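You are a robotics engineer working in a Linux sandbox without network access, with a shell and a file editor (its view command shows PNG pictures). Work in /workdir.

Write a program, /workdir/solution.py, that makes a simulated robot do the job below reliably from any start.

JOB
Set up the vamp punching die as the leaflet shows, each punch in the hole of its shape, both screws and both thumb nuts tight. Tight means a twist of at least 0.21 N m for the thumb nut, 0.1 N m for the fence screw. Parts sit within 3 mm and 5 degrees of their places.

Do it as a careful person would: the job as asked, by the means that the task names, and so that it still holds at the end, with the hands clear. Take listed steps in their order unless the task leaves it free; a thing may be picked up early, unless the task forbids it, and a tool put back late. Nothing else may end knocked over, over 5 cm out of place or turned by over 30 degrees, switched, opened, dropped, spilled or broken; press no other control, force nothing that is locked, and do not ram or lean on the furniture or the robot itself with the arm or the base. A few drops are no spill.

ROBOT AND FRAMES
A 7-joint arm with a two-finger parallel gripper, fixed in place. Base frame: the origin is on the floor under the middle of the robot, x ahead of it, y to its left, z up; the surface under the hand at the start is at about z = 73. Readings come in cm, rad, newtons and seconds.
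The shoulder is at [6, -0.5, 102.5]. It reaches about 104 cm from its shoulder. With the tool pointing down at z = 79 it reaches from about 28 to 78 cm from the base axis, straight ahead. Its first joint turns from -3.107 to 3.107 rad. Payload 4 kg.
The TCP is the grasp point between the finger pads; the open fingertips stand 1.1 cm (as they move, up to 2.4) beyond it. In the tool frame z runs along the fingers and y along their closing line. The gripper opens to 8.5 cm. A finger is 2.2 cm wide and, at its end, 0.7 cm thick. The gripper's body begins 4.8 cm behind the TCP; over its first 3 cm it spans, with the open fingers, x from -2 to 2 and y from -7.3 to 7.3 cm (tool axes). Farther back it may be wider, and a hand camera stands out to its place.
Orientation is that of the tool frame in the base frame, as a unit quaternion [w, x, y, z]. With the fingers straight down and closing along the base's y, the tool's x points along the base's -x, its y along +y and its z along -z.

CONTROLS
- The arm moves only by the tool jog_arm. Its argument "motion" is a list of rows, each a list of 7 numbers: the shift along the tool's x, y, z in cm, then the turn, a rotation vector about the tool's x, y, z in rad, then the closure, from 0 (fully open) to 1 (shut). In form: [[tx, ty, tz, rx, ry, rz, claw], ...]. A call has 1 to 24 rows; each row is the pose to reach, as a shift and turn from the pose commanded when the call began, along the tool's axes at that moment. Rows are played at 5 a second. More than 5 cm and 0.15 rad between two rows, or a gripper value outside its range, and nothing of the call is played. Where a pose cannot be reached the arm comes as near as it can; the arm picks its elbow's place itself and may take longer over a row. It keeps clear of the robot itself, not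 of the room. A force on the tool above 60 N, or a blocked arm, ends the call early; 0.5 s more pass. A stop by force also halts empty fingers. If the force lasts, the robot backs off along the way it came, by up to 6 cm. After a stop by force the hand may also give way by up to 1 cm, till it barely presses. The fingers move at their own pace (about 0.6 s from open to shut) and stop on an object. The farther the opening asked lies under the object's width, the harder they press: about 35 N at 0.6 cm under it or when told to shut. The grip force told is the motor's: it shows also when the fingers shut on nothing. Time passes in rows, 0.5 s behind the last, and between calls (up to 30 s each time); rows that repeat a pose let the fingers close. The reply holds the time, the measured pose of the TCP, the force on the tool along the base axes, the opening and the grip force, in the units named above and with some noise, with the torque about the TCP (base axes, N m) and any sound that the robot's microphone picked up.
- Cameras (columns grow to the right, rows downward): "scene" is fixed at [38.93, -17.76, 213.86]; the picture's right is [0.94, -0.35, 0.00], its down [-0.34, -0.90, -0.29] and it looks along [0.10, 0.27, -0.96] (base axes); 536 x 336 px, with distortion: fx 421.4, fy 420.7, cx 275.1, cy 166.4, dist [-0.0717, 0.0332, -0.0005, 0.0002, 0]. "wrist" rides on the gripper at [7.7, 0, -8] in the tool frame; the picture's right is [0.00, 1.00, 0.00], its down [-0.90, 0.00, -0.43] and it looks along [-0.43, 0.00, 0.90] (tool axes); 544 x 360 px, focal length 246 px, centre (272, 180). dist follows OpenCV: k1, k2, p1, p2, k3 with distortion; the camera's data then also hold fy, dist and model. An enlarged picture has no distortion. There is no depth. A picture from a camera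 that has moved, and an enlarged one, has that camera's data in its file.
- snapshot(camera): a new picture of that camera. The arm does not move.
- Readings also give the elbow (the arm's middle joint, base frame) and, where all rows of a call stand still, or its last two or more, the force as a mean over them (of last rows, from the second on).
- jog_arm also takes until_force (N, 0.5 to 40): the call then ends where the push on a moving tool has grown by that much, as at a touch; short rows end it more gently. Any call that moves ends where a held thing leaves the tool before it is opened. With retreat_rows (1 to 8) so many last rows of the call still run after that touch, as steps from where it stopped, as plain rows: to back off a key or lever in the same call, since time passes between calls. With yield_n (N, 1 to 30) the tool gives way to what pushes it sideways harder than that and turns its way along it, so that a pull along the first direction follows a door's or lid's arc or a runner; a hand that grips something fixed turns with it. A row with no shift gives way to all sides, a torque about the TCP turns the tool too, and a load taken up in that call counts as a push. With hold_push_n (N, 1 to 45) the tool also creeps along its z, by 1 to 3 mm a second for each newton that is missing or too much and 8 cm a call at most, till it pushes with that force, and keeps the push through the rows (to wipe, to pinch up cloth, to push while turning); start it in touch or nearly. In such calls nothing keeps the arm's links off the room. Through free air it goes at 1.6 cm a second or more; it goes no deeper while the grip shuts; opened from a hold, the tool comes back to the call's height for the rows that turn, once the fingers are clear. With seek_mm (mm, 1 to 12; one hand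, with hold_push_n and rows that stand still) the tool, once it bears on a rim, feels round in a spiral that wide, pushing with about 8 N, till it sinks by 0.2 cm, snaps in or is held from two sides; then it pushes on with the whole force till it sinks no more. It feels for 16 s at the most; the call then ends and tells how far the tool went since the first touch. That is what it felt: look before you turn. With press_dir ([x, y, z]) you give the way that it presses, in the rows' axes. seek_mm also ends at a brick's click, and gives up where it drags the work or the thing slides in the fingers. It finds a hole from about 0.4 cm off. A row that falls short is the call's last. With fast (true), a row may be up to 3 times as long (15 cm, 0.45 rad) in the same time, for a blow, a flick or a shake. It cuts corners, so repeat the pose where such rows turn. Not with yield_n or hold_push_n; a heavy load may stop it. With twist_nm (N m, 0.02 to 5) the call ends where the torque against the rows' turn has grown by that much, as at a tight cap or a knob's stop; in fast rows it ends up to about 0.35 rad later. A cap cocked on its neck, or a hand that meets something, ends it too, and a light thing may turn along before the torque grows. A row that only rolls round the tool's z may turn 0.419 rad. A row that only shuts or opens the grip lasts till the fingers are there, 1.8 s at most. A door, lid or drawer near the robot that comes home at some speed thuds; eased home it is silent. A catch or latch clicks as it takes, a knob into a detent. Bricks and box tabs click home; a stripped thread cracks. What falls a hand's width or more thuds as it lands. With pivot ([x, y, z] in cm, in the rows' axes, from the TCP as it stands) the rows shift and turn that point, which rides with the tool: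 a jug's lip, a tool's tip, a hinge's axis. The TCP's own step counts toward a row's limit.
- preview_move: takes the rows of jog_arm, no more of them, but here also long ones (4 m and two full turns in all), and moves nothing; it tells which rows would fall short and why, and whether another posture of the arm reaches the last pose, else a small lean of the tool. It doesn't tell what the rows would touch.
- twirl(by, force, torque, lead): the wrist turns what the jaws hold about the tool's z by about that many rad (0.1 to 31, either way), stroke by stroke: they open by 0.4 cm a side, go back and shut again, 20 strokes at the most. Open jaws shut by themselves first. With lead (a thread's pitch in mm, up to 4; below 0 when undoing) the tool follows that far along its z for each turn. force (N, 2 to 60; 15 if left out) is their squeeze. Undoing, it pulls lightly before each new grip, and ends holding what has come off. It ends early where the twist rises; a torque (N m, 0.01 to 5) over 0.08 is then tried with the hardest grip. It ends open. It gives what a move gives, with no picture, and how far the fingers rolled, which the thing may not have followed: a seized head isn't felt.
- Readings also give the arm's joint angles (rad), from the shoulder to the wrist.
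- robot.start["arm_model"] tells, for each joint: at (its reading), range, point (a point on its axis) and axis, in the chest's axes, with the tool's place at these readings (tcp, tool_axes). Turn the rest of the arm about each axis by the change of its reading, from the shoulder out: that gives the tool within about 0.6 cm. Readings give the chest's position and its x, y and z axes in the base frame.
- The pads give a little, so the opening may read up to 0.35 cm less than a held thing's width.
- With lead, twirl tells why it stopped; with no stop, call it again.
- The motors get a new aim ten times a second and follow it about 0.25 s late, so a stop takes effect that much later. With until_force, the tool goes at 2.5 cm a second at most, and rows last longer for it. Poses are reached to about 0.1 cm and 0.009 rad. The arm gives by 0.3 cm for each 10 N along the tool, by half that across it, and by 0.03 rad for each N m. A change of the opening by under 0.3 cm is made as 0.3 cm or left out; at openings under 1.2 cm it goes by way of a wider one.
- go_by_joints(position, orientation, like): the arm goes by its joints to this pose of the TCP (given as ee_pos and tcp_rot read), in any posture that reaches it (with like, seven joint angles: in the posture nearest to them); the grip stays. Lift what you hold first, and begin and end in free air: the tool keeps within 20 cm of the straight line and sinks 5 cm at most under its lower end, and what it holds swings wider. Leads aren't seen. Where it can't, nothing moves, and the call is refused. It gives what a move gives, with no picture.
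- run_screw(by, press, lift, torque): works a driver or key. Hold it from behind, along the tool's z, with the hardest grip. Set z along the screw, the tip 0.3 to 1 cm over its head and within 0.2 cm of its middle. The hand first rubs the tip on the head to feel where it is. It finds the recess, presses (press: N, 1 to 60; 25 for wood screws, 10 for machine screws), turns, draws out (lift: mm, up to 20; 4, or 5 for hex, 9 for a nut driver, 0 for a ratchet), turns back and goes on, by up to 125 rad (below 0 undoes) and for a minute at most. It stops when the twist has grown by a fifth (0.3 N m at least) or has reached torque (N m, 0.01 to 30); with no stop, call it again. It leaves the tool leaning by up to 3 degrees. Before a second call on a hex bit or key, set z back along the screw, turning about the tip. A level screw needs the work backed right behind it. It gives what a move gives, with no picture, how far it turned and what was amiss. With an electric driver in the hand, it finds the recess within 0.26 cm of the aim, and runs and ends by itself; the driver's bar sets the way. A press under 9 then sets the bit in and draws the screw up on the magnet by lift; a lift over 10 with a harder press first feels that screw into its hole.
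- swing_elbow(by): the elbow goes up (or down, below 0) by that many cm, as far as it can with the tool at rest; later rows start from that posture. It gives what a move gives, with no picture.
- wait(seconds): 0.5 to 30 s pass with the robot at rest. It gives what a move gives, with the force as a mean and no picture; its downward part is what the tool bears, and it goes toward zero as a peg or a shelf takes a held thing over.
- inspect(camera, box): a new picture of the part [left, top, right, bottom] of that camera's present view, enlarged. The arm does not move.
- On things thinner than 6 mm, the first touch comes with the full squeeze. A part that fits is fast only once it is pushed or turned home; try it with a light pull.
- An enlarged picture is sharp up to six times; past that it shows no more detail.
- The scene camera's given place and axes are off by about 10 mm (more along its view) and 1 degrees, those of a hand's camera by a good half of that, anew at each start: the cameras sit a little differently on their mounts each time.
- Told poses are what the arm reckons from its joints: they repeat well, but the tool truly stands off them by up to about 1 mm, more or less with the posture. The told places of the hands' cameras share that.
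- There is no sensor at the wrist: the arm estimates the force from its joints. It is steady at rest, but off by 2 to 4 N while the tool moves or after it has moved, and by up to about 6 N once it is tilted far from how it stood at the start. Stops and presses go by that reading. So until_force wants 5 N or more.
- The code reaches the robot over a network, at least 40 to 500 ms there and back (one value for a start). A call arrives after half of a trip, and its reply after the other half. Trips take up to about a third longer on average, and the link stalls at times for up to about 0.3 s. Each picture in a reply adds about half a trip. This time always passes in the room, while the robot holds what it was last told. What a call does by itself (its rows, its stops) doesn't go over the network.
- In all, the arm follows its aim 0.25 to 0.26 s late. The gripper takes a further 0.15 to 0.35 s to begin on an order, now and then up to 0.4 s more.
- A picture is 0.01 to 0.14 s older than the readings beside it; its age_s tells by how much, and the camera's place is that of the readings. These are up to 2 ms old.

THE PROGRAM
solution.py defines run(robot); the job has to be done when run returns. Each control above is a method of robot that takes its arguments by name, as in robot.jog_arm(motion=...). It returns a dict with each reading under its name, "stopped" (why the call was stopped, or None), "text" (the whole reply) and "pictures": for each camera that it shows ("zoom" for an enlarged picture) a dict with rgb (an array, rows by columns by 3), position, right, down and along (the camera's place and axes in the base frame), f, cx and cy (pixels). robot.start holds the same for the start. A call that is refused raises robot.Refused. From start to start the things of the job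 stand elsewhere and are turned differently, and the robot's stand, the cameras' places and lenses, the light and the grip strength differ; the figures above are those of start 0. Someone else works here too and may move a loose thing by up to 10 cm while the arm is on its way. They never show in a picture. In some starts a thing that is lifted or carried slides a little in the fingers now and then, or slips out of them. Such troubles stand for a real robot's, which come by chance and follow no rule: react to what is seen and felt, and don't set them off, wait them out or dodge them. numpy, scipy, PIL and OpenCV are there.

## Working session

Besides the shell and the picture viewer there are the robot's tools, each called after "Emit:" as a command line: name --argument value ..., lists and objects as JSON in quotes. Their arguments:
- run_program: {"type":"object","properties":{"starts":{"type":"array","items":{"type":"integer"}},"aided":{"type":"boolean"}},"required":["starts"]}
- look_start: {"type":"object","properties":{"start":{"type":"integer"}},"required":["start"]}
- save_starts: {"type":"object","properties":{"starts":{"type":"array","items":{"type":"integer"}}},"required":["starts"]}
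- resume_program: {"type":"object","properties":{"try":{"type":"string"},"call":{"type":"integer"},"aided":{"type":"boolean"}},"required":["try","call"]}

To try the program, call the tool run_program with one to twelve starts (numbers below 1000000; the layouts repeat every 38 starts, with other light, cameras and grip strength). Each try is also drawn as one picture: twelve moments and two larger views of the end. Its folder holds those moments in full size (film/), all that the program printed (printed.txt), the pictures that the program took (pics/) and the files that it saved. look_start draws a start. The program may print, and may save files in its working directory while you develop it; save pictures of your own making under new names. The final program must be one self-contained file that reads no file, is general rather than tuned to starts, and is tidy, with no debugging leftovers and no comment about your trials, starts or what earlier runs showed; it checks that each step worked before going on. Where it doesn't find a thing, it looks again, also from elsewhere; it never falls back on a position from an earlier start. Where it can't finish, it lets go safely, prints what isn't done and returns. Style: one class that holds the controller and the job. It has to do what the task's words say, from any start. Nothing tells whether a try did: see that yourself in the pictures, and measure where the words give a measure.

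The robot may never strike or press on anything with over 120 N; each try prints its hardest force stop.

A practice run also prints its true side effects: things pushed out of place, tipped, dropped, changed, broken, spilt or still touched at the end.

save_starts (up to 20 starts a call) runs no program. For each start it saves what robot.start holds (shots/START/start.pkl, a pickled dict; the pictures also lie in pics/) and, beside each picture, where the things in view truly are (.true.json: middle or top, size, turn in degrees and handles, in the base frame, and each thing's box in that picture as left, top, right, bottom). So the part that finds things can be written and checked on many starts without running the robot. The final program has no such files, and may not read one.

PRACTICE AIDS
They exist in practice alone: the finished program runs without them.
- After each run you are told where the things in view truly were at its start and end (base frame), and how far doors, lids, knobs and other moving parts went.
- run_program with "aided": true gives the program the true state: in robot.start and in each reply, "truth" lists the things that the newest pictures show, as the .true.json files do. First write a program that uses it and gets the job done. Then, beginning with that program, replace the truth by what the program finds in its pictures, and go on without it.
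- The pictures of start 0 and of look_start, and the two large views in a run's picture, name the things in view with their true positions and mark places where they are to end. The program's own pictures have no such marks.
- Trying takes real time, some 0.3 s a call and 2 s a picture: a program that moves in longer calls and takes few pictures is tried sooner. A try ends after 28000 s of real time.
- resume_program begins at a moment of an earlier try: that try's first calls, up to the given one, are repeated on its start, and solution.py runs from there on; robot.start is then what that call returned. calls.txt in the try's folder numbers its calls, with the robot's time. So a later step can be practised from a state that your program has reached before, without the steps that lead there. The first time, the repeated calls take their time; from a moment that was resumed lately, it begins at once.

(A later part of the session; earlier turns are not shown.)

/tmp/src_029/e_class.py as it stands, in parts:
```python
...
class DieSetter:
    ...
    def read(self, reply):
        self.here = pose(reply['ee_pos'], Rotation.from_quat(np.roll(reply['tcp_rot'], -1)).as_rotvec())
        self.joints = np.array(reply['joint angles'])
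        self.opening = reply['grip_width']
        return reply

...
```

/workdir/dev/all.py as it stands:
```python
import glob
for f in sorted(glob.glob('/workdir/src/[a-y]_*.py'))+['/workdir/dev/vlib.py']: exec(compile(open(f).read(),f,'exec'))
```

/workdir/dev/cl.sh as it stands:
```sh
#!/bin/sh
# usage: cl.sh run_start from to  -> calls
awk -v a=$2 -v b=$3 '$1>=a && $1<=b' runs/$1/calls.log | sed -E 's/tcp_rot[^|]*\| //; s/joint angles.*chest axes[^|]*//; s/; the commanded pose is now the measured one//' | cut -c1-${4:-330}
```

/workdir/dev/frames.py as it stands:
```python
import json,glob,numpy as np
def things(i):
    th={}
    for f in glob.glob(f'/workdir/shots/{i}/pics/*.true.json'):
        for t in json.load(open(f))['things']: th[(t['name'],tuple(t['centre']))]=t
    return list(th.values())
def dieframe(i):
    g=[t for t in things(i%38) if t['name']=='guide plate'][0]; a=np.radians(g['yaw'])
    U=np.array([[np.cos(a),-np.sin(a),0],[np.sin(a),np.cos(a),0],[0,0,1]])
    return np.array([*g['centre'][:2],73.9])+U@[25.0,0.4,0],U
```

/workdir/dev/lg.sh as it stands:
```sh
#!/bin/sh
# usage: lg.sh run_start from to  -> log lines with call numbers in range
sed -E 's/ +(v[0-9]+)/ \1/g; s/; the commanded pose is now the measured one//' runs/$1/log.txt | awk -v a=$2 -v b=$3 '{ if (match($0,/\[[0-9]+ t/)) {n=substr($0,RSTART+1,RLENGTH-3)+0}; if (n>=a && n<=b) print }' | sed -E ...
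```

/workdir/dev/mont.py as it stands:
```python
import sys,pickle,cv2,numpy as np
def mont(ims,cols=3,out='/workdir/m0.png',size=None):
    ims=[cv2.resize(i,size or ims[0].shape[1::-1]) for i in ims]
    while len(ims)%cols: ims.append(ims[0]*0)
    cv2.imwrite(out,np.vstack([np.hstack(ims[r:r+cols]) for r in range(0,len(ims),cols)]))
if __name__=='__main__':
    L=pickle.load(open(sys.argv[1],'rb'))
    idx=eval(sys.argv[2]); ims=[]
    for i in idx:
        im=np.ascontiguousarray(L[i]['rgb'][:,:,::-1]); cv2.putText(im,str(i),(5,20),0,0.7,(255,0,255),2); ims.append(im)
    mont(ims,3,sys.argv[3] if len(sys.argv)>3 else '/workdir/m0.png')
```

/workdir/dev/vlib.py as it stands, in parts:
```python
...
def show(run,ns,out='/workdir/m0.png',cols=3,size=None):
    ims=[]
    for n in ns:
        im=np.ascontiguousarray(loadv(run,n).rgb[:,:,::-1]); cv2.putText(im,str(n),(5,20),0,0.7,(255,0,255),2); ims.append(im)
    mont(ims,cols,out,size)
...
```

Emit:
run_program --starts '[15,50,38,40,41,45,49,51,54,57,42,47]'

```text
start 15: the program ran to its end; ended at 2304 s after 995 calls; force stops 0; side effects: none; picture: runs/029_start15/film.png
truly, at the start (base frame, cm): nylon pad middle [58.5, 2.5, 74.4], turned -90.0 degrees; brass fence middle [40.0, -19.5, 74.4], turned -90.0 degrees; guide plate middle [49.5, 5.5, 74.4], turned -90.0 degrees; strike plate middle [39.2, 7.2, 75.1], turned -101.0 degrees; round punch middle [32.8, -47.2, 75.7], turned 26.0 degrees; round punch middle [36.2, -17.3, 75.7], turned -64.0 degrees; diamond punch middle [48.8, -49.0, 75.7], turned 151.0 degrees; diamond punch middle [59.1, -41.1, 75.7], turned 11.0 degrees; slot punch middle [61.9, -11.3, 74.5], turned 69.0 degrees; slot punch middle [43.1, -48.1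, 74.5], turned -5.0 degrees; large punch middle [33.5, -40.5, 75.7], turned 44.0 degrees; rubber spring middle [62.0, -15.0, 75.1], turned -7.0 degrees; bronze bush middle [28.9, -47.3, 74.6], turned 14.0 degrees; rubber spring middle [58.3, -24.0, 75.1], turned -142.0 degrees; bronze bush middle [59.0, -56.1, 74.6], turned 44.0 degrees; thumb nut middle [39.2, -35.0, 74.7], turned -139.0 degrees
truly, at the end (base frame, cm): nylon pad middle [51.5, -19.4, 76.0], turned 90.0 degrees; brass fence middle [46.3, -19.5, 76.0], turned -89.0 degrees; guide plate middle [51.5, -19.4, 78.4], turned -90.0 degrees; strike plate middle [39.2, 7.2, 75.1], turned -101.0 degrees; round punch middle [32.8, -47.2, 75.7], turned 26.0 degrees; round punch middle [36.2, -17.3, 75.7], turned -64.0 degrees; slot punch middle [56.2, 18.5, 74.5], turned -160.0 degrees; slot punch middle [41.5, -44.0, 74.5], turned -51.0 degrees; large punch middle [33.5, -40.5, 75.7], turned 44.0 degrees; bronze bush middle [28.9, -47.3, 74.6], turned 14.0 degrees; bronze bush middle [59.0, -56.1, 74.6], turned 44.0 degrees; thumb nut middle [39.2, -35.0, 74.7], turned -139.0 degrees; thumb nut middle [30.3, -29.1, 74.7], turned 148.0 degrees; die job board middle [46.0, -19.5, 74.0], turned -90.0 degrees; die base middle [50.0, -19.5, 78.2], turned -90.0 degrees
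Stopped, as the slot punch does not get into its place. Not done: fitting a slot punch, fitting a slot punch, fitting a large punch, fitting a round punch, fitting a round punch, fitting a bush, fitting a bush, fitting a strike plate, fitting a thumb nut, fitting a thumb nut

start 50: the program ran to its end; ended at 2144 s after 778 calls; force stops 0; side effects: none; picture: runs/029_start50/film.png
truly, at the start (base frame, cm): nylon pad middle [43.1, 60.8, 74.4], turned -45.0 degrees; brass fence middle [45.6, 32.2, 74.4], turned -45.0 degrees; guide plate middle [34.7, 56.6, 74.4], turned -45.0 degrees; strike plate middle [28.3, 50.2, 75.1], turned -45.0 degrees; round punch middle [67.2, 19.9, 75.7], turned -153.0 degrees; round punch middle [64.6, 25.2, 75.7], turned 7.0 degrees; diamond punch middle [72.2, 16.3, 75.7], turned 88.0 degrees; slot punch middle [57.6, 17.9, 74.5], turned -61.0 degrees; slot punch middle [71.2, 4.3, 74.5], turned 30.0 degrees; large punch middle [63.4, 17.9, 75.7], turned 97.0 degrees; rubber spring middle [68.3, 39.4, 75.1], turned 143.0 degrees; bronze bush middle [79.1, 28.8, 74.6], turned -120.0 degrees; rubber spring middle [37.9, 38.3, 75.1], turned 149.0 degrees; bronze bush middle [80.5, 10.3, 74.6], turned -59.0 degrees; thumb nut middle [52.0, 22.4, 74.7], turned 170.0 degrees; fence screw middle [47.7, 20.6, 74.3], turned 138.0 degrees
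truly, at the end (base frame, cm): brass fence middle [50.0, 36.5, 76.0], turned -45.0 degrees; guide plate middle [53.8, 40.3, 78.4], turned -45.0 degrees; strike plate middle [53.8, 40.3, 81.5], turned 135.0 degrees; thumb nut middle [47.8, 46.2, 81.9], turned 171.0 degrees; fence screw middle [46.9, 39.8, 75.8], turned -157.0 degrees; thumb nut middle [59.7, 34.3, 81.9], turned 36.0 degrees; fence screw middle [53.2, 33.4, 75.8], turned 68.0 degrees; die base middle [52.7, 39.2, 78.2], turned -45.0 degrees; die job board middle [49.9, 36.4, 74.0], turned -45.0 degrees; cross screwdriver middle [23.0, 43.5, 75.4], turned -45.0 degrees; die leaflet middle [74.9, 60.7, 86.3], turned -42.0 degrees
The die is set up; both screws and both thumb nuts are tight.

start 38: the program ran to its end; ended at 2492 s after 934 calls; force stops 0; side effects: none; picture: runs/029_start38/film.png
truly, at the start (base frame, cm): nylon pad middle [42.2, 53.8, 74.4], turned 147.0 degrees; brass fence middle [56.4, 12.9, 74.4], turned 123.0 degrees; guide plate middle [38.2, 46.0, 74.4], turned -45.0 degrees; strike plate middle [31.8, 39.6, 75.1], turned -45.0 degrees; round punch middle [83.1, 16.5, 75.7], turned -89.0 degrees; round punch middle [79.1, 24.0, 75.7], turned -36.0 degrees; diamond punch middle [87.0, 1.0, 75.7], turned 150.0 degrees; diamond punch middle [51.2, 7.1, 75.7], turned -129.0 degrees; slot punch middle [41.5, 22.4, 74.5], turned -148.0 degrees; slot punch middle [87.6, 6.3, 74.5], turned -97.0 degrees; large punch middle [63.2, -0.6, 75.7], turned 4.0 degrees; rubber spring middle [70.3, 29.4, 75.1], turned 19.0 degrees; bronze bush middle [47.4, 2.4, 73.9], turned 140.0 degrees; rubber spring middle [68.3, 11.7, 75.1], turned 59.0 degrees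; bronze bush middle [68.7, 0.7, 74.6], turned -69.0 degrees; thumb nut middle [67.8, 34.5, 74.7], turned 22.0 degrees
truly, at the end (base frame, cm): brass fence middle [53.5, 26.0, 76.0], turned 136.0 degrees; guide plate middle [57.2, 29.6, 78.4], turned -45.0 degrees; strike plate middle [57.3, 29.6, 81.5], turned 135.0 degrees; thumb nut middle [51.3, 35.6, 81.9], turned -2.0 degrees; fence screw middle [56.7, 22.8, 75.8], turned 56.0 degrees; thumb nut middle [63.2, 23.7, 81.9], turned 43.0 degrees; fence screw middle [50.4, 29.2, 75.8], turned 141.0 degrees; die base middle [56.2, 28.6, 78.2], turned -45.0 degrees; die job board middle [53.4, 25.8, 74.0], turned -45.0 degrees; cross screwdriver middle [26.5, 32.9, 75.4], turned -45.0 degrees; die leaflet middle [79.4, 49.9, 86.3], turned -49.0 degrees
The die is set up; both screws and both thumb nuts are tight.

start 40: the program ran to its end; ended at 2424 s after 796 calls; force stops 0; side effects: none; picture: runs/029_start40/film.png
truly, at the start (base frame, cm): nylon pad middle [39.6, 50.2, 74.4], turned -45.0 degrees; brass fence middle [45.2, 9.7, 74.4], turned -146.0 degrees; guide plate middle [31.1, 46.0, 74.4], turned -45.0 degrees; strike plate middle [24.8, 39.6, 75.1], turned -45.0 degrees; round punch middle [37.0, 8.0, 74.4], turned -109.0 degrees; round punch middle [63.2, 25.6, 75.7], turned -72.0 degrees; diamond punch middle [66.1, 0.9, 75.7], turned 129.0 degrees; diamond punch middle [77.6, 17.6, 75.7], turned -98.0 degrees; slot punch middle [66.6, 29.8, 75.7], turned -103.0 degrees; slot punch middle [78.3, 5.9, 74.5], turned -43.0 degrees; large punch middle [56.4, -1.4, 75.7], turned -52.0 degrees; rubber spring middle [55.3, 16.3, 75.1], turned 92.0 degrees; bronze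 bush middle [65.7, 5.9, 74.6], turned 128.0 degrees; rubber spring middle [59.8, 29.9, 75.1], turned -99.0 degrees; bronze bush middle [71.7, -6.8, 74.6], turned -139.0 degrees; thumb nut middle [71.0, 24.2, 74.7], turned 151.0 degrees
truly, at the end (base frame, cm): nylon pad middle [50.3, 29.7, 76.0], turned 135.0 degrees; brass fence middle [46.5, 26.1, 76.0], turned 136.0 degrees; guide plate middle [50.3, 29.7, 78.4], turned -45.0 degrees; strike plate middle [50.3, 29.7, 81.5], turned 135.0 degrees; thumb nut middle [44.3, 35.6, 81.9], turned 142.0 degrees; fence screw middle [49.7, 22.8, 75.8], turned 111.0 degrees; thumb nut middle [56.2, 23.7, 81.9], turned 24.0 degrees; fence screw middle [43.4, 29.2, 75.8], turned 173.0 degrees; die base middle [49.2, 28.6, 78.2], turned -45.0 degrees; die job board middle [46.3, 25.8, 74.0], turned -45.0 degrees; cross screwdriver middle [19.5, 32.9, 75.4], turned -45.0 degrees; die leaflet middle [71.6, 48.7, 86.3], turned -50.0 degrees
The die is set up; both screws and both thumb nuts are tight.

start 41: the program ran to its end; ended at 2095 s after 785 calls; force stops 0; side effects: none; picture: runs/029_start41/film.png
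truly, at the start (base frame, cm): nylon pad middle [39.6, 64.3, 74.4], turned -45.0 degrees; brass fence middle [42.1, 35.7, 74.4], turned -45.0 degrees; guide plate middle [31.1, 60.1, 74.4], turned -45.0 degrees; strike plate middle [24.8, 53.7, 75.1], turned -45.0 degrees; round punch middle [57.5, 20.4, 75.7], turned -135.0 degrees; round punch middle [48.9, 53.0, 75.7], turned 144.0 degrees; diamond punch middle [79.0, 18.6, 75.7], turned 119.0 degrees; diamond punch middle [56.4, 6.2, 75.7], turned -128.0 degrees; slot punch middle [60.6, 42.6, 74.5], turned 25.0 degrees; slot punch middle [67.3, 19.1, 74.5], turned 11.0 degrees; large punch middle [33.2, 24.1, 74.8], turned -175.0 degrees; rubber spring middle [70.2, 36.8, 75.1], turned 78.0 degrees; bronze bush middle [52.5, 10.1, 74.6], turned -117.0 degrees; rubber spring middle [57.4, 25.7, 75.1], turned -148.0 degrees; bronze bush middle [72.6, 6.4, 74.6], turned -124.0 degrees; thumb nut middle [64.5, 44.4, 74.7], turned -145.0 degrees
truly, at the end (base frame, cm): nylon pad middle [50.2, 43.8, 76.0], turned 135.0 degrees; brass fence middle [46.5, 40.2, 76.0], turned -44.0 degrees; guide plate middle [50.2, 43.8, 78.4], turned -45.0 degrees; strike plate middle [50.2, 43.8, 81.5], turned 135.0 degrees; thumb nut middle [44.2, 49.7, 81.9], turned -161.0 degrees; fence screw middle [49.7, 36.9, 75.8], turned 60.0 degrees; thumb nut middle [56.1, 37.8, 81.9], turned 136.0 degrees; fence screw middle [43.3, 43.3, 75.8], turned -34.0 degrees; die base middle [49.1, 42.7, 78.2], turned -45.0 degrees; die job board middle [46.3, 39.9, 74.0], turned -45.0 degrees; cross screwdriver middle [19.5, 47.0, 75.4], turned -45.0 degrees; die leaflet middle [73.9, 58.2, 86.3], turned -43.0 degrees
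The die is set up; both screws and both thumb nuts are tight.

start 45: the program ran to its end; ended at 2475 s after 826 calls; force stops 0; side effects: none; picture: runs/029_start45/film.png
truly, at the start (base frame, cm): nylon pad middle [43.1, 46.7, 74.4], turned -45.0 degrees; brass fence middle [46.2, 14.5, 74.4], turned 87.0 degrees; guide plate middle [34.7, 42.4, 74.4], turned -45.0 degrees; strike plate middle [28.3, 36.1, 75.1], turned -45.0 degrees; round punch middle [57.9, -0.4, 75.7], turned -174.0 degrees; round punch middle [53.9, 42.1, 75.7], turned 58.0 degrees; diamond punch middle [67.0, -12.5, 75.7], turned -45.0 degrees; diamond punch middle [62.1, 1.1, 75.7], turned -104.0 degrees; slot punch middle [56.4, 33.9, 74.5], turned 8.0 degrees; slot punch middle [70.8, -11.8, 74.5], turned -120.0 degrees; large punch middle [77.1, 17.2, 75.7], turned -78.0 degrees; rubber spring middle [73.8, 19.6, 75.1], turned 164.0 degrees; bronze bush middle [41.9, 7.3, 74.6], turned 51.0 degrees; rubber spring middle [61.7, 28.2, 75.1], turned -90.0 degrees; bronze bush middle [72.8, 2.7, 74.6], turned -169.0 degrees; thumb nut middle [65.5, 8.6, 74.7], turned -108.0 degrees
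truly, at the end (base frame, cm): brass fence middle [49.9, 22.5, 76.0], turned -44.0 degrees; guide plate middle [53.7, 26.1, 78.4], turned -45.0 degrees; strike plate middle [53.7, 26.1, 81.5], turned 135.0 degrees; thumb nut middle [47.7, 32.1, 81.9], turned -106.0 degrees; fence screw middle [46.8, 25.6, 75.8], turned 62.0 degrees; thumb nut middle [59.6, 20.2, 81.9], turned 151.0 degrees; fence screw middle [53.1, 19.3, 75.8], turned -157.0 degrees; die base middle [52.6, 25.1, 78.2], turned -45.0 degrees; die job board middle [49.9, 22.3, 74.0], turned -45.0 degrees; cross screwdriver middle [23.0, 29.3, 75.4], turned -45.0 degrees; die leaflet middle [78.7, 40.4, 86.3], turned -46.0 degrees
The die is set up; both screws and both thumb nuts are tight.

start 49: the program ran to its end; ended at 2205 s after 764 calls; force stops 0; side effects: none; picture: runs/029_start49/film.png
truly, at the start (base frame, cm): nylon pad middle [43.1, 60.8, 74.4], turned -45.0 degrees; brass fence middle [45.6, 32.2, 74.4], turned -45.0 degrees; guide plate middle [34.6, 56.6, 74.4], turned -45.0 degrees; strike plate middle [28.3, 50.2, 75.1], turned -45.0 degrees; round punch middle [65.3, 17.3, 75.7], turned 72.0 degrees; round punch middle [64.9, 40.9, 75.7], turned -116.0 degrees; slot punch middle [57.9, 54.1, 75.3], turned 124.0 degrees; slot punch middle [72.1, 4.2, 74.5], turned 73.0 degrees; large punch middle [61.9, 15.3, 75.7], turned 39.0 degrees; rubber spring middle [63.1, 23.3, 75.1], turned -112.0 degrees; bronze bush middle [50.8, 9.9, 74.6], turned -125.0 degrees; rubber spring middle [37.9, 34.5, 75.1], turned 128.0 degrees; bronze bush middle [74.4, 14.4, 74.6], turned -126.0 degrees; thumb nut middle [53.6, 21.5, 74.7], turned 110.0 degrees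; fence screw middle [41.0, 40.7, 74.3], turned -118.0 degrees; thumb nut middle [54.1, 5.2, 74.7], turned 147.0 degrees
truly, at the end (base frame, cm): brass fence middle [50.1, 36.6, 76.0], turned -44.0 degrees; guide plate middle [53.7, 40.2, 78.4], turned -45.0 degrees; strike plate middle [53.8, 40.2, 81.5], turned 135.0 degrees; thumb nut middle [47.8, 46.2, 81.9], turned 116.0 degrees; fence screw middle [46.9, 39.8, 75.8], turned -25.0 degrees; thumb nut middle [59.7, 34.3, 81.9], turned 147.0 degrees; fence screw middle [53.2, 33.4, 75.8], turned 113.0 degrees; die base middle [52.7, 39.2, 78.2], turned -45.0 degrees; die job board middle [49.9, 36.4, 74.0], turned -45.0 degrees; die leaflet middle [74.6, 60.5, 86.3], turned -38.0 degrees; cross screwdriver middle [23.0, 43.5, 75.4], turned -45.0 degrees
The die is set up; both screws and both thumb nuts are tight.

start 51: the program ran to its end; ended at 2287 s after 822 calls; force stops 0; side effects: none; picture: runs/029_start51/film.png
truly, at the start (base frame, cm): nylon pad middle [58.5, 12.5, 74.4], turned -90.0 degrees; brass fence middle [56.7, -23.1, 74.4], turned 177.0 degrees; guide plate middle [49.5, 15.5, 74.4], turned -90.0 degrees; strike plate middle [38.7, 15.1, 75.1], turned 96.0 degrees; round punch middle [27.2, -32.0, 75.7], turned 152.0 degrees; round punch middle [63.2, -27.3, 75.7], turned 28.0 degrees; diamond punch middle [37.8, -47.5, 75.7], turned -66.0 degrees; diamond punch middle [31.9, -32.6, 75.7], turned -83.0 degrees; slot punch middle [35.6, -20.5, 74.5], turned 15.0 degrees; slot punch middle [56.2, -47.8, 74.5], turned 166.0 degrees; large punch middle [26.6, -22.0, 75.7], turned 2.0 degrees; rubber spring middle [57.9, -5.7, 75.1], turned 96.0 degrees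; bronze bush middle [61.8, -44.5, 74.6], turned 134.0 degrees; rubber spring middle [37.8, -7.0, 75.1], turned -113.0 degrees; bronze bush middle [31.8, -40.6, 74.6], turned -150.0 degrees; thumb nut middle [39.1, -30.3, 74.7], turned -96.0 degrees
truly, at the end (base frame, cm): nylon pad middle [51.3, -9.8, 76.0], turned 92.0 degrees; brass fence middle [46.2, -9.9, 76.0], turned 92.0 degrees; guide plate middle [51.4, -9.8, 78.4], turned -88.0 degrees; strike plate middle [51.4, -9.7, 81.5], turned -88.0 degrees; thumb nut middle [51.2, -1.4, 81.9], turned -64.0 degrees; fence screw middle [46.1, -5.4, 75.8], turned -77.0 degrees; thumb nut middle [51.6, -18.1, 81.9], turned 70.0 degrees; fence screw middle [46.3, -14.4, 75.8], turned 52.0 degrees; die base middle [49.9, -9.8, 78.2], turned -88.0 degrees; die job board middle [46.0, -9.5, 74.0], turned -90.0 degrees; cross screwdriver middle [32.0, 14.5, 75.4], turned -90.0 degrees; die leaflet middle [79.0, -7.7, 86.3], turned -93.0 degrees
The die is set up; both screws and both thumb nuts are tight.

start 54: the program ran to its end; ended at 3496 s after 1267 calls; force stops 0; side effects: none; picture: runs/029_start54/film.png
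truly, at the start (base frame, cm): nylon pad middle [58.5, 2.5, 74.4], turned -90.0 degrees; brass fence middle [37.4, -14.5, 74.4], turned 156.0 degrees; guide plate middle [49.5, 5.5, 74.4], turned -90.0 degrees; strike plate middle [40.5, 5.5, 75.1], turned -90.0 degrees; round punch middle [66.3, -52.4, 74.8], turned 122.0 degrees; round punch middle [62.6, -29.6, 75.7], turned 157.0 degrees; diamond punch middle [32.0, -54.6, 75.7], turned -12.0 degrees; diamond punch middle [61.0, -44.1, 75.7], turned 111.0 degrees; slot punch middle [59.3, -28.9, 74.5], turned -10.0 degrees; slot punch middle [39.4, -58.7, 74.5], turned -139.0 degrees; large punch middle [30.9, -51.2, 75.7], turned 56.0 degrees; rubber spring middle [57.5, -34.1, 75.1], turned 159.0 degrees; bronze bush middle [42.6, -44.6, 74.6], turned -146.0 degrees; rubber spring middle [34.8, -32.2, 75.1], turned -86.0 degrees; bronze bush middle [60.5, -56.4, 74.6], turned -92.0 degrees; thumb nut middle [39.4, -32.8, 74.7], turned -25.0 degrees
truly, at the end (base frame, cm): nylon pad middle [53.6, -23.3, 76.0], turned -127.0 degrees; brass fence middle [49.5, -20.2, 76.0], turned 53.0 degrees; guide plate middle [53.6, -23.3, 78.4], turned -127.0 degrees; strike plate middle [53.6, -23.4, 81.5], turned -127.0 degrees; thumb nut middle [58.6, -16.6, 81.9], turned -29.0 degrees; fence screw middle [46.7, -23.8, 75.8], turned 52.0 degrees; thumb nut middle [48.5, -30.0, 81.9], turned 8.0 degrees; fence screw middle [52.1, -16.6, 75.8], turned 94.0 degrees; die base middle [52.4, -22.4, 78.2], turned -127.0 degrees; die job board middle [46.0, -19.5, 74.0], turned -90.0 degrees; die leaflet middle [78.1, -24.7, 86.3], turned -87.0 degrees; cross screwdriver middle [32.0, 4.5, 75.4], turned -90.0 degrees
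The die is set up; both screws and both thumb nuts are tight.

start 57: the program ran to its end; ended at 2266 s after 748 calls; force stops 0; side effects: none; picture: runs/029_start57/film.png
truly, at the start (base frame, cm): nylon pad middle [58.5, 7.5, 74.4], turned -90.0 degrees; brass fence middle [40.3, -26.4, 74.4], turned -67.0 degrees; guide plate middle [49.5, 10.5, 74.4], turned -90.0 degrees; strike plate middle [40.5, 10.5, 75.1], turned -90.0 degrees; round punch middle [31.1, -38.8, 75.7], turned -23.0 degrees; round punch middle [59.3, -25.0, 75.7], turned -80.0 degrees; diamond punch middle [46.3, -57.7, 75.7], turned 129.0 degrees; diamond punch middle [61.7, -39.5, 75.7], turned 162.0 degrees; slot punch middle [63.0, -27.2, 74.5], turned -11.0 degrees; slot punch middle [47.5, -49.8, 74.5], turned -103.0 degrees; large punch middle [43.7, -37.1, 75.7], turned 102.0 degrees; rubber spring middle [59.6, -10.5, 75.1], turned 179.0 degrees; bronze bush middle [25.5, -21.2, 74.1], turned 111.0 degrees; rubber spring middle [36.9, -13.0, 75.1], turned 41.0 degrees; bronze bush middle [56.1, -49.6, 74.6], turned 67.0 degrees; thumb nut middle [58.8, -18.7, 74.7], turned -159.0 degrees
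truly, at the end (base frame, cm): brass fence middle [46.3, -14.5, 76.0], turned -90.0 degrees; guide plate middle [51.5, -14.5, 78.4], turned -90.0 degrees; strike plate middle [51.5, -14.4, 81.5], turned 90.0 degrees; thumb nut middle [51.5, -6.1, 81.9], turned -168.0 degrees; fence screw middle [46.3, -19.0, 75.8], turned 25.0 degrees; thumb nut middle [51.5, -22.9, 81.9], turned -109.0 degrees; fence screw middle [46.3, -10.0, 75.8], turned -97.0 degrees; die base middle [50.0, -14.5, 78.2], turned -90.0 degrees; die job board middle [46.0, -14.5, 74.0], turned -90.0 degrees; die leaflet middle [77.4, -13.6, 86.3], turned -89.0 degrees; cross screwdriver middle [32.0, 9.5, 75.4], turned -90.0 degrees
The die is set up; both screws and both thumb nuts are tight.

start 42: the program ran to its end; ended at 2233 s after 800 calls; force stops 0; side effects: none; picture: runs/029_start42/film.png
truly, at the start (base frame, cm): nylon pad middle [46.7, 43.1, 74.4], turned -45.0 degrees; brass fence middle [48.1, 14.6, 74.4], turned -78.0 degrees; guide plate middle [38.2, 38.9, 74.4], turned -45.0 degrees; strike plate middle [31.8, 32.5, 75.1], turned -45.0 degrees; round punch middle [49.5, 3.1, 75.7], turned -141.0 degrees; round punch middle [78.4, 17.3, 75.7], turned -22.0 degrees; diamond punch middle [69.6, -15.8, 75.7], turned -2.0 degrees; diamond punch middle [55.2, -8.9, 75.7], turned 45.0 degrees; slot punch middle [60.0, 29.3, 74.5], turned 32.0 degrees; slot punch middle [86.4, -1.2, 74.5], turned -162.0 degrees; large punch middle [39.3, 7.1, 75.7], turned 135.0 degrees; rubber spring middle [56.3, 3.7, 75.1], turned 41.0 degrees; bronze bush middle [52.8, -0.4, 74.6], turned 148.0 degrees; rubber spring middle [53.1, 7.0, 75.1], turned 29.0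 degrees; bronze bush middle [75.7, -13.9, 74.6], turned -4.0 degrees; thumb nut middle [71.5, 18.0, 74.7], turned 135.0 degrees
truly, at the end (base frame, cm): brass fence middle [53.5, 18.9, 76.0], turned 135.0 degrees; guide plate middle [57.2, 22.6, 78.4], turned -45.0 degrees; strike plate middle [57.2, 22.6, 81.5], turned 135.0 degrees; thumb nut middle [51.3, 28.6, 81.9], turned 170.0 degrees; fence screw middle [50.4, 22.2, 75.8], turned 47.0 degrees; thumb nut middle [63.1, 16.6, 81.9], turned 82.0 degrees; fence screw middle [56.7, 15.8, 75.8], turned -25.0 degrees; die base middle [56.2, 21.6, 78.2], turned -45.0 degrees; die job board middle [53.4, 18.7, 74.0], turned -45.0 degrees; cross screwdriver middle [26.5, 25.8, 75.4], turned -45.0 degrees; die leaflet middle [83.6, 38.1, 86.3], turned -42.0 degrees
The die is set up; both screws and both thumb nuts are tight.

start 47: the program ran to its end; ended at 2338 s after 813 calls; force stops 0; side effects: none; picture: runs/029_start47/film.png
truly, at the start (base frame, cm): nylon pad middle [36.1, 53.7, 74.4], turned -45.0 degrees; brass fence middle [50.3, 41.6, 74.4], turned 126.0 degrees; guide plate middle [27.6, 49.5, 74.4], turned -45.0 degrees; strike plate middle [21.2, 43.1, 75.1], turned -45.0 degrees; round punch middle [61.6, 15.8, 75.7], turned -103.0 degrees; round punch middle [42.0, 46.2, 75.7], turned 37.0 degrees; diamond punch middle [78.7, 7.6, 75.7], turned 44.0 degrees; diamond punch middle [79.8, 20.9, 74.8], turned 1.0 degrees; slot punch middle [56.9, 33.4, 74.5], turned 45.0 degrees; slot punch middle [68.5, 6.9, 74.5], turned 10.0 degrees; large punch middle [40.6, 7.4, 75.7], turned 147.0 degrees; rubber spring middle [54.4, 21.0, 75.1], turned -132.0 degrees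; bronze bush middle [32.2, 10.5, 73.9], turned 140.0 degrees; rubber spring middle [61.7, 31.5, 75.1], turned -158.0 degrees; bronze bush middle [69.2, -3.0, 74.6], turned -61.0 degrees; thumb nut middle [46.9, 9.4, 74.7], turned -12.0 degrees
truly, at the end (base frame, cm): brass fence middle [43.0, 29.5, 76.0], turned -45.0 degrees; guide plate middle [46.7, 33.2, 78.4], turned -45.0 degrees; strike plate middle [46.7, 33.2, 81.5], turned 135.0 degrees; thumb nut middle [52.6, 27.3, 81.9], turned -24.0 degrees; fence screw middle [46.2, 26.3, 75.8], turned -4.0 degrees; thumb nut middle [40.7, 39.1, 81.9], turned -126.0 degrees; fence screw middle [39.8, 32.7, 75.8], turned 46.0 degrees; die base middle [45.6, 32.1, 78.2], turned -45.0 degrees; die job board middle [42.8, 29.3, 74.0], turned -45.0 degrees; cross screwdriver middle [15.9, 36.4, 75.4], turned -45.0 degrees; die leaflet middle [69.9, 50.7, 86.3], turned -52.0 degrees
The die is set up; both screws and both thumb nuts are tight.
```

```bash
cd /workdir; for r in runs/029_*; do echo $r $(grep -a SETBACK $r/log.txt | sed -E 's/.*\[([0-9]+) t.*SETBACK (the )?/\1 /' | cut -c1-45 | tr '\n' ';'); done | cut -c6-900
```

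```text
029_start15 71 fence has slipped out ;185 screw has slipped out ;264 screw has slipped out ;726 slot punch has slipped out ;
029_start38 288 pad has slipped out ;391 spring has slipped out ;574 slot punch has slipped out ;
029_start40 497 round punch does not go into its seat ;516 round punch is not where it was ;
029_start41 272 spring is not where it was ;
029_start42 96 fingers did not close on the screw ;
029_start45
029_start47 572 bush has moved ;580 bush is not where it was ;
029_start49
029_start50 619 thumb nut is not where it was ;
029_start51 449 slot punch has slipped out ;
029_start54 209 screw is not where it was ;298 fence is not where it was ;382 screw is not where it was ;442 screw has slipped out ;542 screw is not where it was ;1102 thumb nut has slipped out ;
029_start57
```

```bash
cd /workdir && cat > dev/l.sh <<'E'
#!/bin/sh
# compact log: l.sh run from to width
dev/lg.sh $1 $2 $3 400 | grep -v "found\|STATE\|last look\|in hand \[0. 0. 0.\]" | sed -E 's/^( v[0-9]+| \.\.)* (v[0-9]+)/\2/; s/\[([0-9]+) t[0-9]+\]/ \1/; s/ was \[.*//; s/\] \[[-0-9. ]+\]$/]/' | cut -c1-${4:-130}
E
chmod +x dev/l.sh; dev/l.sh 029_start15 700 860 | grep -v " die "; echo; dev/l.sh 029_start54 60 300
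```

```text
 703 gripped 0.03 1.72 1.7 [ 0.022 -0.     0.031]
 707 put 0.08 0 [25.20 -9.25 2.75 t180 h-50.7]
v252 715 examine slot punch 0.56 [23.29 -6.98 0.76 t91 h39.8]
 715 plan slot punch [0.254] 1.7 0.35 [23.32 -6.94 0.60 t90 h39.3]
 721 gripped 0.05 1.69 1.7 [-0.042 -0.     0.05 ]
 726 SETBACK the slot punch has slipped out 
 772 ['slot [23.56 -6.89 0.43 t85 h39.1]', 'slot [-36.28 6.74 0.76 t89 h-70.2]']
v277 776 examine slot punch 0.51 [23.54 -6.93 0.74 t91 h40.7]
 776 plan slot punch [0.265] 1.7 0.35 [23.38 -6.99 0.60 t90 h39.2]
 782 gripped 0.02 1.72 1.7 [0.032 0.    0.02 ]
 786 put 0.05 0 [25.25 -9.29 2.74 t180 h-50.8]
v281 793 examine slot punch 0.55 [23.34 -6.98 0.78 t91 h39.8]
 793 plan slot punch [0.261] 1.7 0.35 [23.38 -6.99 0.60 t90 h39.2]
 799 gripped -0.03 1.69 1.7 [ 0.029 -0.    -0.031]
 803 put 0.08 0 [25.26 -9.29 2.68 t180 h-50.8]
v285 810 examine slot punch 0.55 [23.38 -6.96 0.76 t91 h40.0]
 810 plan slot punch [0.27] 1.7 0.35 [23.38 -6.99 0.60 t90 h39.2]
 816 gripped 0.01 1.72 1.7 [-0.009  0.     0.006]
 820 put 0.06 0 [25.28 -9.32 2.72 t180 h-50.8]
v289 827 examine slot punch 0.64 [23.38 -7.00 0.77 t91 h39.1]
 827 plan slot punch [0.256] 1.7 0.35 [23.38 -6.99 0.60 t90 h39.2]
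 833 gripped -0.07 1.72 1.7 [ 0.007 -0.    -0.071]
 837 put 0.1 0 [25.27 -9.31 2.64 t180 h-50.8]
v293 844 examine slot punch 0.54 [23.38 -7.09 0.77 t92 h40.4]
 844 plan slot punch [0.262] 1.7 0.35 [23.38 -6.99 0.60 t90 h39.2]
 850 gripped -0.0 1.72 1.7 [ 0.046 -0.    -0.006]
 854 put 0.05 0 [25.24 -9.28 2.71 t180 h-50.8]

v28 62 examine fence 0.63 [-4.99 -12.59 0.04 t0 h65.8]
 62 plan fence [1.192] 1.7999999999999998 0.35 seat
 67 gripped -0.03 1.8 1.8 [ 0.101 -0.    -0.026]
 71 put 0.02 0 [-0.10 -3.70 4.31 t180 h-0.0]
v34 79 die 0.46 [-0.00 0.02 0.00 t0 h-0.0]
 79 examine fence 0.67 [0.09 -3.71 1.64 t1 h179.6]
 79 SEATED fence [0.08 -3.70 1.60 t0 h179.6]
v36 83 examine screw 0.59 [6.12 -16.33 0.31 t81 h109.5]
 83 plan screw [1.399] 1.1 0.35 [23.38 -14.89 0.29 t82 h8.2]
 89 gripped 0.02 1.04 1.1 [-0.05  -0.     0.021]
 95 put 0.01 0 [23.75 -17.46 2.83 t179 h98.2]
v40 101 examine screw 0.54 [16.65 -7.83 0.23 t80 h57.6]
 101 plan screw [0.364] 1.1 0.35 [31.62 -12.89 0.29 t82 h-147.6]
 106 gripped -0.03 1.04 1.1 [ 0.006  0.    -0.031]
 110 put 0.04 0 [30.60 -11.30 2.65 t180 h122.4]
v44 117 examine screw 0.61 [23.34 -14.82 0.29 t79 h-82.9]
 117 plan screw [1.779] 1.1 0.35 seat
 123 gripped -0.02 1.04 1.1 [-0.015 -0.    -0.01 ]
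 129 put -0.14 0.2 [-3.25 -4.84 5.50 t150 h135.0]
v50 139 die 0.32 [0.00 0.01 0.00 t0 h-0.0]
 139 fence 0.56 [0.45 -3.37 1.60 t0 h179.3] False
 139 examine screw 0.69 [-3.95 -3.44 1.63 t3 h90.2]
 139 SEATED screw [-3.95 -3.33 1.62 t0 h90.2]
v54 145 die 0.4 [-0.03 0.02 0.00 t0 h-0.0]
 145 examine fence 0.66 [0.46 -3.39 1.61 t1 h179.3]
 150 gripped 0.05 1.8 1.8 [-0.023  0.     0.049]
 151 slid True [-0.422 -0.264  0.   ]
v59 159 die 0.31 [0.00 0.02 0.00 t0 h-0.0]
 159 examine fence 0.64 [0.02 -3.65 1.65 t1 h179.7]
 159 SEATED fence [0.01 -3.64 1.60 t0 h179.7]
v61 163 examine screw 0.58 [31.54 -12.91 0.35 t82 h-57.4]
 163 plan screw [1.838] 1.1 0.35 seat
 169 gripped -0.01 1.04 1.1 [ 0.021 -0.     0.011]
 175 put -0.3 0.4 [5.10 -2.25 5.67 t158 h67.5]
v67 185 die 0.42 [0.00 0.02 0.00 t0 h0.0]
 185 fence 0.61 [0.01 -3.61 1.60 t0 h179.6] True
 185 examine screw 0.73 [4.47 -3.70 1.44 t1 h-112.6]
 185 SEATED screw [4.49 -3.72 1.44 t0 h-112.6]
v71 191 die 0.46 [-0.02 0.02 0.00 t0 h-0.0]
 191 fence 0.6 [0.01 -3.61 1.60 t0 h179.7] True
 191 examine screw 0.66 [-4.33 -3.54 1.63 t16 h91.1]
 195 twirl the jaws are shut, and hold nothing 0.0 left 0.77 lead 1.0
 197 turned [-4.50 -3.70 1.63 t0 h-0.0]
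v75 203 die 0.29 [0.46 -0.03 0.00 t0 h1.6]
 203 fence 0.13 [-0.32 -3.93 1.60 t0 h-174.5] False
 203 examine screw 0.16 [-8.96 -3.96 2.83 t110 h-75.3]
v79 209 die 0.2 [0.45 -0.07 0.00 t0 h1.5]
 209 examine screw 0.16 [-3.99 -3.37 3.85 t112 h31.2]
 209 SETBACK the screw is not where it was 
v101 254 die 0.34 [0.46 -0.04 0.00 t0 h1.5]
 254 ['fence[2.91 -7.77 1.08 t10 h69.1]']
v103 258 examine fence 0.62 [2.88 -7.74 1.11 t10 h69.1]
 263 gripped -0.04 1.8 1.8 [ 0.007 -0.    -0.042]
 264 slid False [ 0.088 -0.067 -0.   ]
v108 272 die 0.22 [0.46 -0.03 0.00 t0 h1.9]
 272 examine fence 0.64 [-0.14 -3.89 1.29 t12 h9.8]
 272 plan fence [2.437] 1.7999999999999998 0.35 seat
 277 gripped 0.04 1.8 1.8 [ 0.009 -0.     0.046]
v110 281 in hand [-0.117  0.    -0.172] [ 0.    -0.087  0.   ] 1.8
 283 put 0.01 0 [-2.15 -3.70 4.50 t177 h-180.0]
v114 292 die 0.23 [3.06 2.47 -0.00 t0 h-35.8]
 292 examine fence 0.19 [0.80 -4.16 1.56 t3 h-0.6]
v118 298 die 0.25 [3.03 2.45 -0.00 t0 h-35.8]
 298 examine fence 0.15 [-0.05 -4.00 0.76 t4 h0.1]
 298 SETBACK the fence is not where it was 
```

```bash
cd /workdir && cat > dev/c.sh <<'E'
#!/bin/sh
dev/cl.sh $1 $2 $3 900 | sed -E "s/time_s: [0-9.]+ \| ee_pos: //; s/\| moment[^|]*//; s/\| mean force: [^|]*//; s/ \| force:/ F/; s/\| grip_width:/w/; s/\| finger_force:/ff/; s/jog_arm/j/; s/, 'press_dir[^}]*//; s/\{\} //" | cut -c1-${4:-200}
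E
chmod +x dev/c.sh; dev/c.sh 029_start54 129 131; dev/c.sh 029_start54 192 197; dev/c.sh 029_start54 273 288; export OPENBLAS_NUM_THREADS=1; python3 - <<'E'
exec(open('/workdir/dev/all.py').read()); exec(open('/workdir/dev/vlib.py').read())
show('029_start54',[69,71,72,105,107,109,110,111,113],cols=3)
E
```

```text
129 j 12 {'until_force': 12} [45.2, -16.32, 79.15] F [-2.1, -0.8, 3.2] w 1.04 ff 40.9 | 
130 j 1 [45.24, -16.39, 79.14] F [-2.0, -0.4, 3.6] w 1.84 ff 0.4 | 
131 j 5 [45.23, -16.36, 81.55] F [-2.1, -1.1, 0.6] w 1.84 ff 0.1 | 
192 j 9 [46.38, -15.03, 82.24] F [-0.6, 1.0, 1.6] w 2.45 ff 0.1 | 
193 j 9 {'until_force': 7} [46.35, -14.99, 79.22] F [-0.3, 1.2, 0.9] w 2.45 ff 0.0 | 
194 j 3 [46.36, -15.0, 79.23] F [-0.3, 1.1, 0.9] w 2.45 ff 0.1 | 
195 twirl 0 {'by': 20, 'force': 15, 'lead': 1.0, 'torque': 0.17} [46.34, -15.04, 79.27] F [-1.5, 0.3, 1.4] w 0.0 ff 32.9 | | fingers rolled: 0.0 | strokes: 0 | stopped: the jaws are shut, and hold not
196 j 1 [46.33, -15.04, 79.27] F [-1.6, 0.3, 1.5] w 2.41 ff 0.1 | 
197 j 5 [46.32, -15.0, 81.77] F [-1.2, 0.4, 0.8] w 2.41 ff 0.1 | 
273 j 14 [46.04, -21.87, 82.76] F [-1.3, 1.5, 1.3] w 4.0 ff 0.0 | 
275 j 1 [46.05, -21.87, 82.78] F [-1.3, 1.5, 1.4] w 2.52 ff 0.1 | 
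276 j 10 {'until_force': 7} [46.08, -21.84, 78.28] F [-0.7, 1.5, 0.9] w 2.52 ff 0.0 | 
277 j 1 [46.11, -21.84, 78.2] F [0.1, 0.4, 2.3] w 1.8 ff 40.6 | 
278 j 5 [45.8, -21.86, 80.71] F [-1.0, 1.8, -1.0] w 1.8 ff 41.0 | 
279 j 14 [45.87, -19.55, 82.52] F [-0.7, 1.3, -1.9] w 1.8 ff 40.8 | 
280 j 16 [46.23, -17.86, 81.89] F [0.3, 1.4, 0.6] w 1.8 ff 40.5 | 
282 j 6 [46.22, -18.01, 81.86] F [-0.3, 1.3, -1.1] w 1.8 ff 40.1 | 
283 j 17 {'until_force': 12} [46.2, -17.96, 78.3] F [0.1, 1.9, 1.6] w 1.8 ff 40.7 | 
284 j 1 [46.2, -17.96, 78.3] F [0.0, 2.0, 2.5] w 2.52 ff 0.0 | 
285 j 5 [46.21, -17.98, 80.81] F [0.0, 0.9, 0.8] w 2.52 ff 0.1 | 
286 j 11 [46.26, -13.09, 86.85] F [0.4, 1.3, 0.7] w 2.52 ff 0.1 | 
287 j 8 [47.09, -11.53, 90.34] F [0.2, 2.3, 0.7] w 2.52 ff 0.1 | 
```

View /workdir/m0.png

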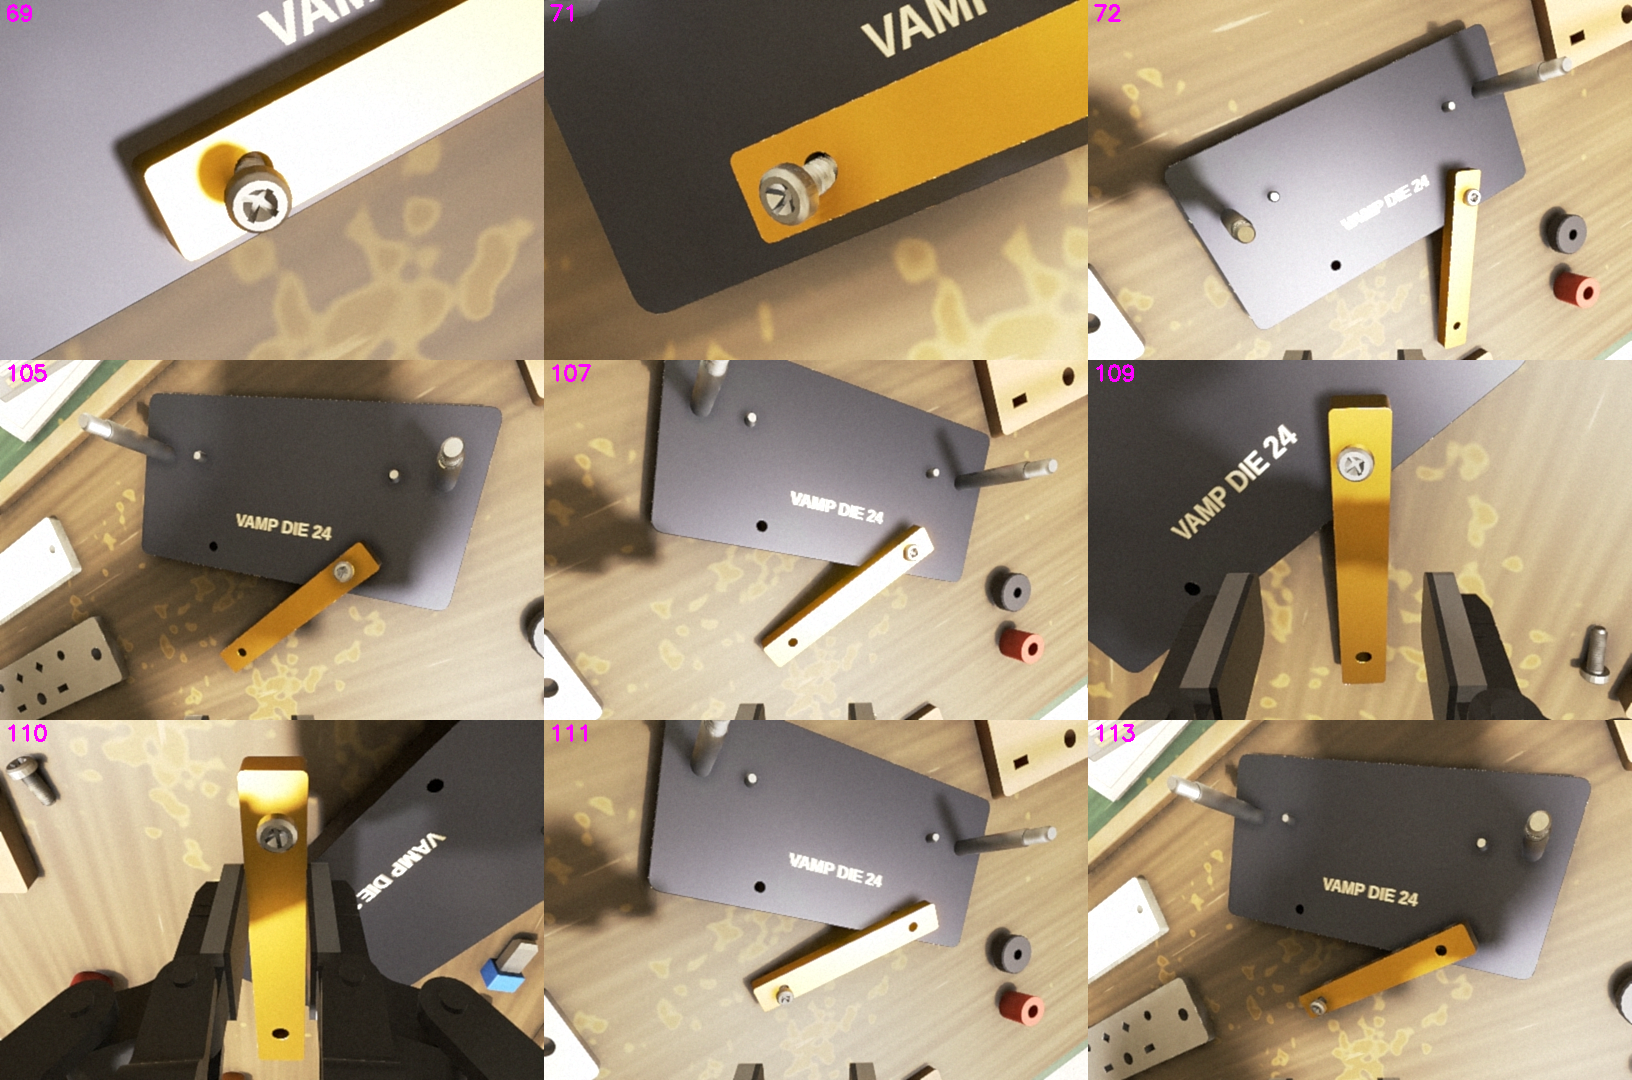

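```bash
cd /workdir; cat > dev/screws.sh <<'E'
for r in runs/$1_*; do awk -v r=$r '/plan screw.*seat/{p=1} /SETBACK/{p=0} p&&/ put /{printf "%s %s |", r, $0; q=1; p=0} q&&/sought/{printf " SOUGHT"} q&&/\] fence /{printf " %s |", $0} q&&/examine screw/{print $0; q=0}' $r/log.txt | sed -E 's/ +v[0-9]+//g; s/\[([0-9]+) t[0-9]+ r[0-9]+ c[0-9]+\]/\1/; s/\[([0-9]+) t[0-9]+ r[0-9]+ c[0-9]+\]//g; s/\] \[[^]]*\] \|/] |/; s/ was.*//; s/runs.//; s/start//; s/examine screw//; s/0000000[0-9]+//; s/ 1.60 t0//; s/fence [0-9.]+//'; done | cut -c5-150
E
sh dev/screws.sh 029
```

```text
15 325 put -0.15 0.2 [-3.25 -2.35 5.50 t150 h45.0] |   [0.03 -3.61 h0.3] True |  0.69 [-4.52 -3.67 1.51 t3 h90.3]
15 350 put -0.32 0.35 [5.14 -2.10 5.55 t158 h67.5] |   [0.08 -3.59 h0.6] True |  0.65 [4.49 -3.56 1.61 t9 h89.8]
38 108 put -0.08 0.1 [-6.11 -4.38 5.41 t150 h22.5] |   [-0.00 -3.71 h-180.0] True |  0.76 [-4.49 -3.72 1.43 t1 h-157.4]
38 133 put -0.15 0.2 [3.22 -2.42 5.48 t150 h135.0] |   [0.05 -3.71 h-180.0] True |  0.75 [4.50 -3.71 1.45 t0 h-45.1]
40 129 put -0.13 0.2 [-6.11 -4.33 5.51 t150 h22.5] |   [-0.06 -3.66 h179.3] True |  0.72 [-4.49 -3.71 1.44 t0 h-157.8]
40 153 put -0.28 0.35 [5.04 -2.26 5.52 t158 h67.5] |   [-0.03 -3.65 h179.6] True |  0.67 [4.48 -3.72 1.45 t1 h-112.2]
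41 98 put -0.06 0.1 [-2.74 -3.78 5.41 t150 h0.0] |   [-0.00 -3.75 h-179.7] True |  0.77 [-4.46 -3.73 1.45 t1 h179.9]
41 140 put 0.07 0 [4.50 -2.40 5.54 t165 h90.0] |   [0.01 -3.75 h-179.5] True |  0.81 [4.49 -3.72 1.44 t0 h-89.8]
42 151 put -0.05 0.1 [-4.46 -2.42 5.61 t165 h90.0] |   [0.03 -3.69 h-180.0] True |  0.71 [-4.45 -3.72 1.47 t1 h-89.9]
42 176 put -0.27 0.35 [5.63 -2.60 5.64 t158 h45.0] |   [0.05 -3.70 h180.0] True |  0.77 [4.49 -3.71 1.47 t0 h-135.0]
45 141 put -0.13 0.1 [-4.42 -2.54 5.62 t165 h90.0] |   [0.09 -3.75 h179.9] True |  0.76 [-4.40 -3.79 1.44 t4 h44.9]
45 165 put -0.12 0.15 [2.92 -3.76 5.46 t150 h-0.0] |   [0.09 -3.74 h179.8] True |  0.79 [4.59 -3.87 1.63 t14 h44.3]
47 134 put -0.12 0.1 [-4.52 -2.47 5.62 t165 h90.0] |   [-0.01 -3.70 h180.0] True |  0.71 [-4.50 -3.70 1.43 t0 h-89.8]
47 158 put -0.33 0.4 [5.07 -2.30 5.57 t158 h67.5] |   [0.01 -3.72 h180.0] True |  0.75 [4.47 -3.71 1.46 t0 h-112.5]
49 145 put -0.21 0.25 [-3.42 -2.65 5.54 t158 h45.0] |   [0.01 -3.71 h-180.0] True |  0.73 [-4.46 -3.71 1.44 t1 h-135.2]
49 171 put 0.02 0.05 [4.51 -2.48 5.57 t165 h90.0] |   [0.02 -3.70 h-180.0] True |  0.75 [4.47 -3.70 1.45 t0 h-90.1]
50 95 put -0.17 0.2 [-5.75 -4.99 5.51 t150 h45.0] |   [-0.03 -3.81 h179.9] True |  0.72 [-4.49 -3.75 1.46 t1 h-135.1]
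50 135 put -0.15 0.25 [3.41 -2.75 5.53 t158 h135.0] |   [-0.02 -3.82 h-179.9] True |  0.74 [4.47 -3.75 1.44 t1 h-44.9]
51 111 put 0.72 0.2 [-2.96 -4.37 5.47 t150 h157.5] | SOUGHT   [0.07 -3.71 h179.8] True |  0.73 [-4.45 -3.72 1.46 t1 h-22.6]
51 136 put -0.22 0.4 [5.15 -2.34 5.57 t158 h67.5] |   [0.07 -3.72 h179.7] True |  0.63 [4.60 -3.87 1.60 t9 h90.6]
54 129 put -0.14 0.2 [-3.25 -4.84 5.50 t150 h135.0] |   [0.45 -3.37 h179.3] False |  0.69 [-3.95 -3.44 1.63 t3 h90.2]
54 175 put -0.3 0.4 [5.10 -2.25 5.67 t158 h67.5] |   [0.01 -3.61 h179.6] True |  0.73 [4.47 -3.70 1.44 t1 h-112.6]
54 521 put -0.25 0.35 [-5.07 -2.20 5.52 t158 h112.5] |   [0.01 -3.60 h0.5] True |  0.66 [-4.47 -3.71 1.42 t1 h-67.4]
54 634 put -0.05 0.1 [3.25 -4.81 5.40 t150 h45.0] |   [0.02 -3.65 h0.1] True |  0.63 [4.51 -3.72 1.45 t0 h-135.4]
57 113 put -0.19 0.25 [-2.97 -4.38 5.55 t150 h157.5] |   [-0.03 -3.68 h-179.8] True |  0.76 [-4.44 -3.71 1.47 t1 h-22.6]
57 138 put -0.3 0.4 [5.04 -2.28 5.55 t158 h67.5] |   [0.03 -3.69 h179.9] True |  0.77 [4.49 -3.69 1.43 t1 h-112.8]
```

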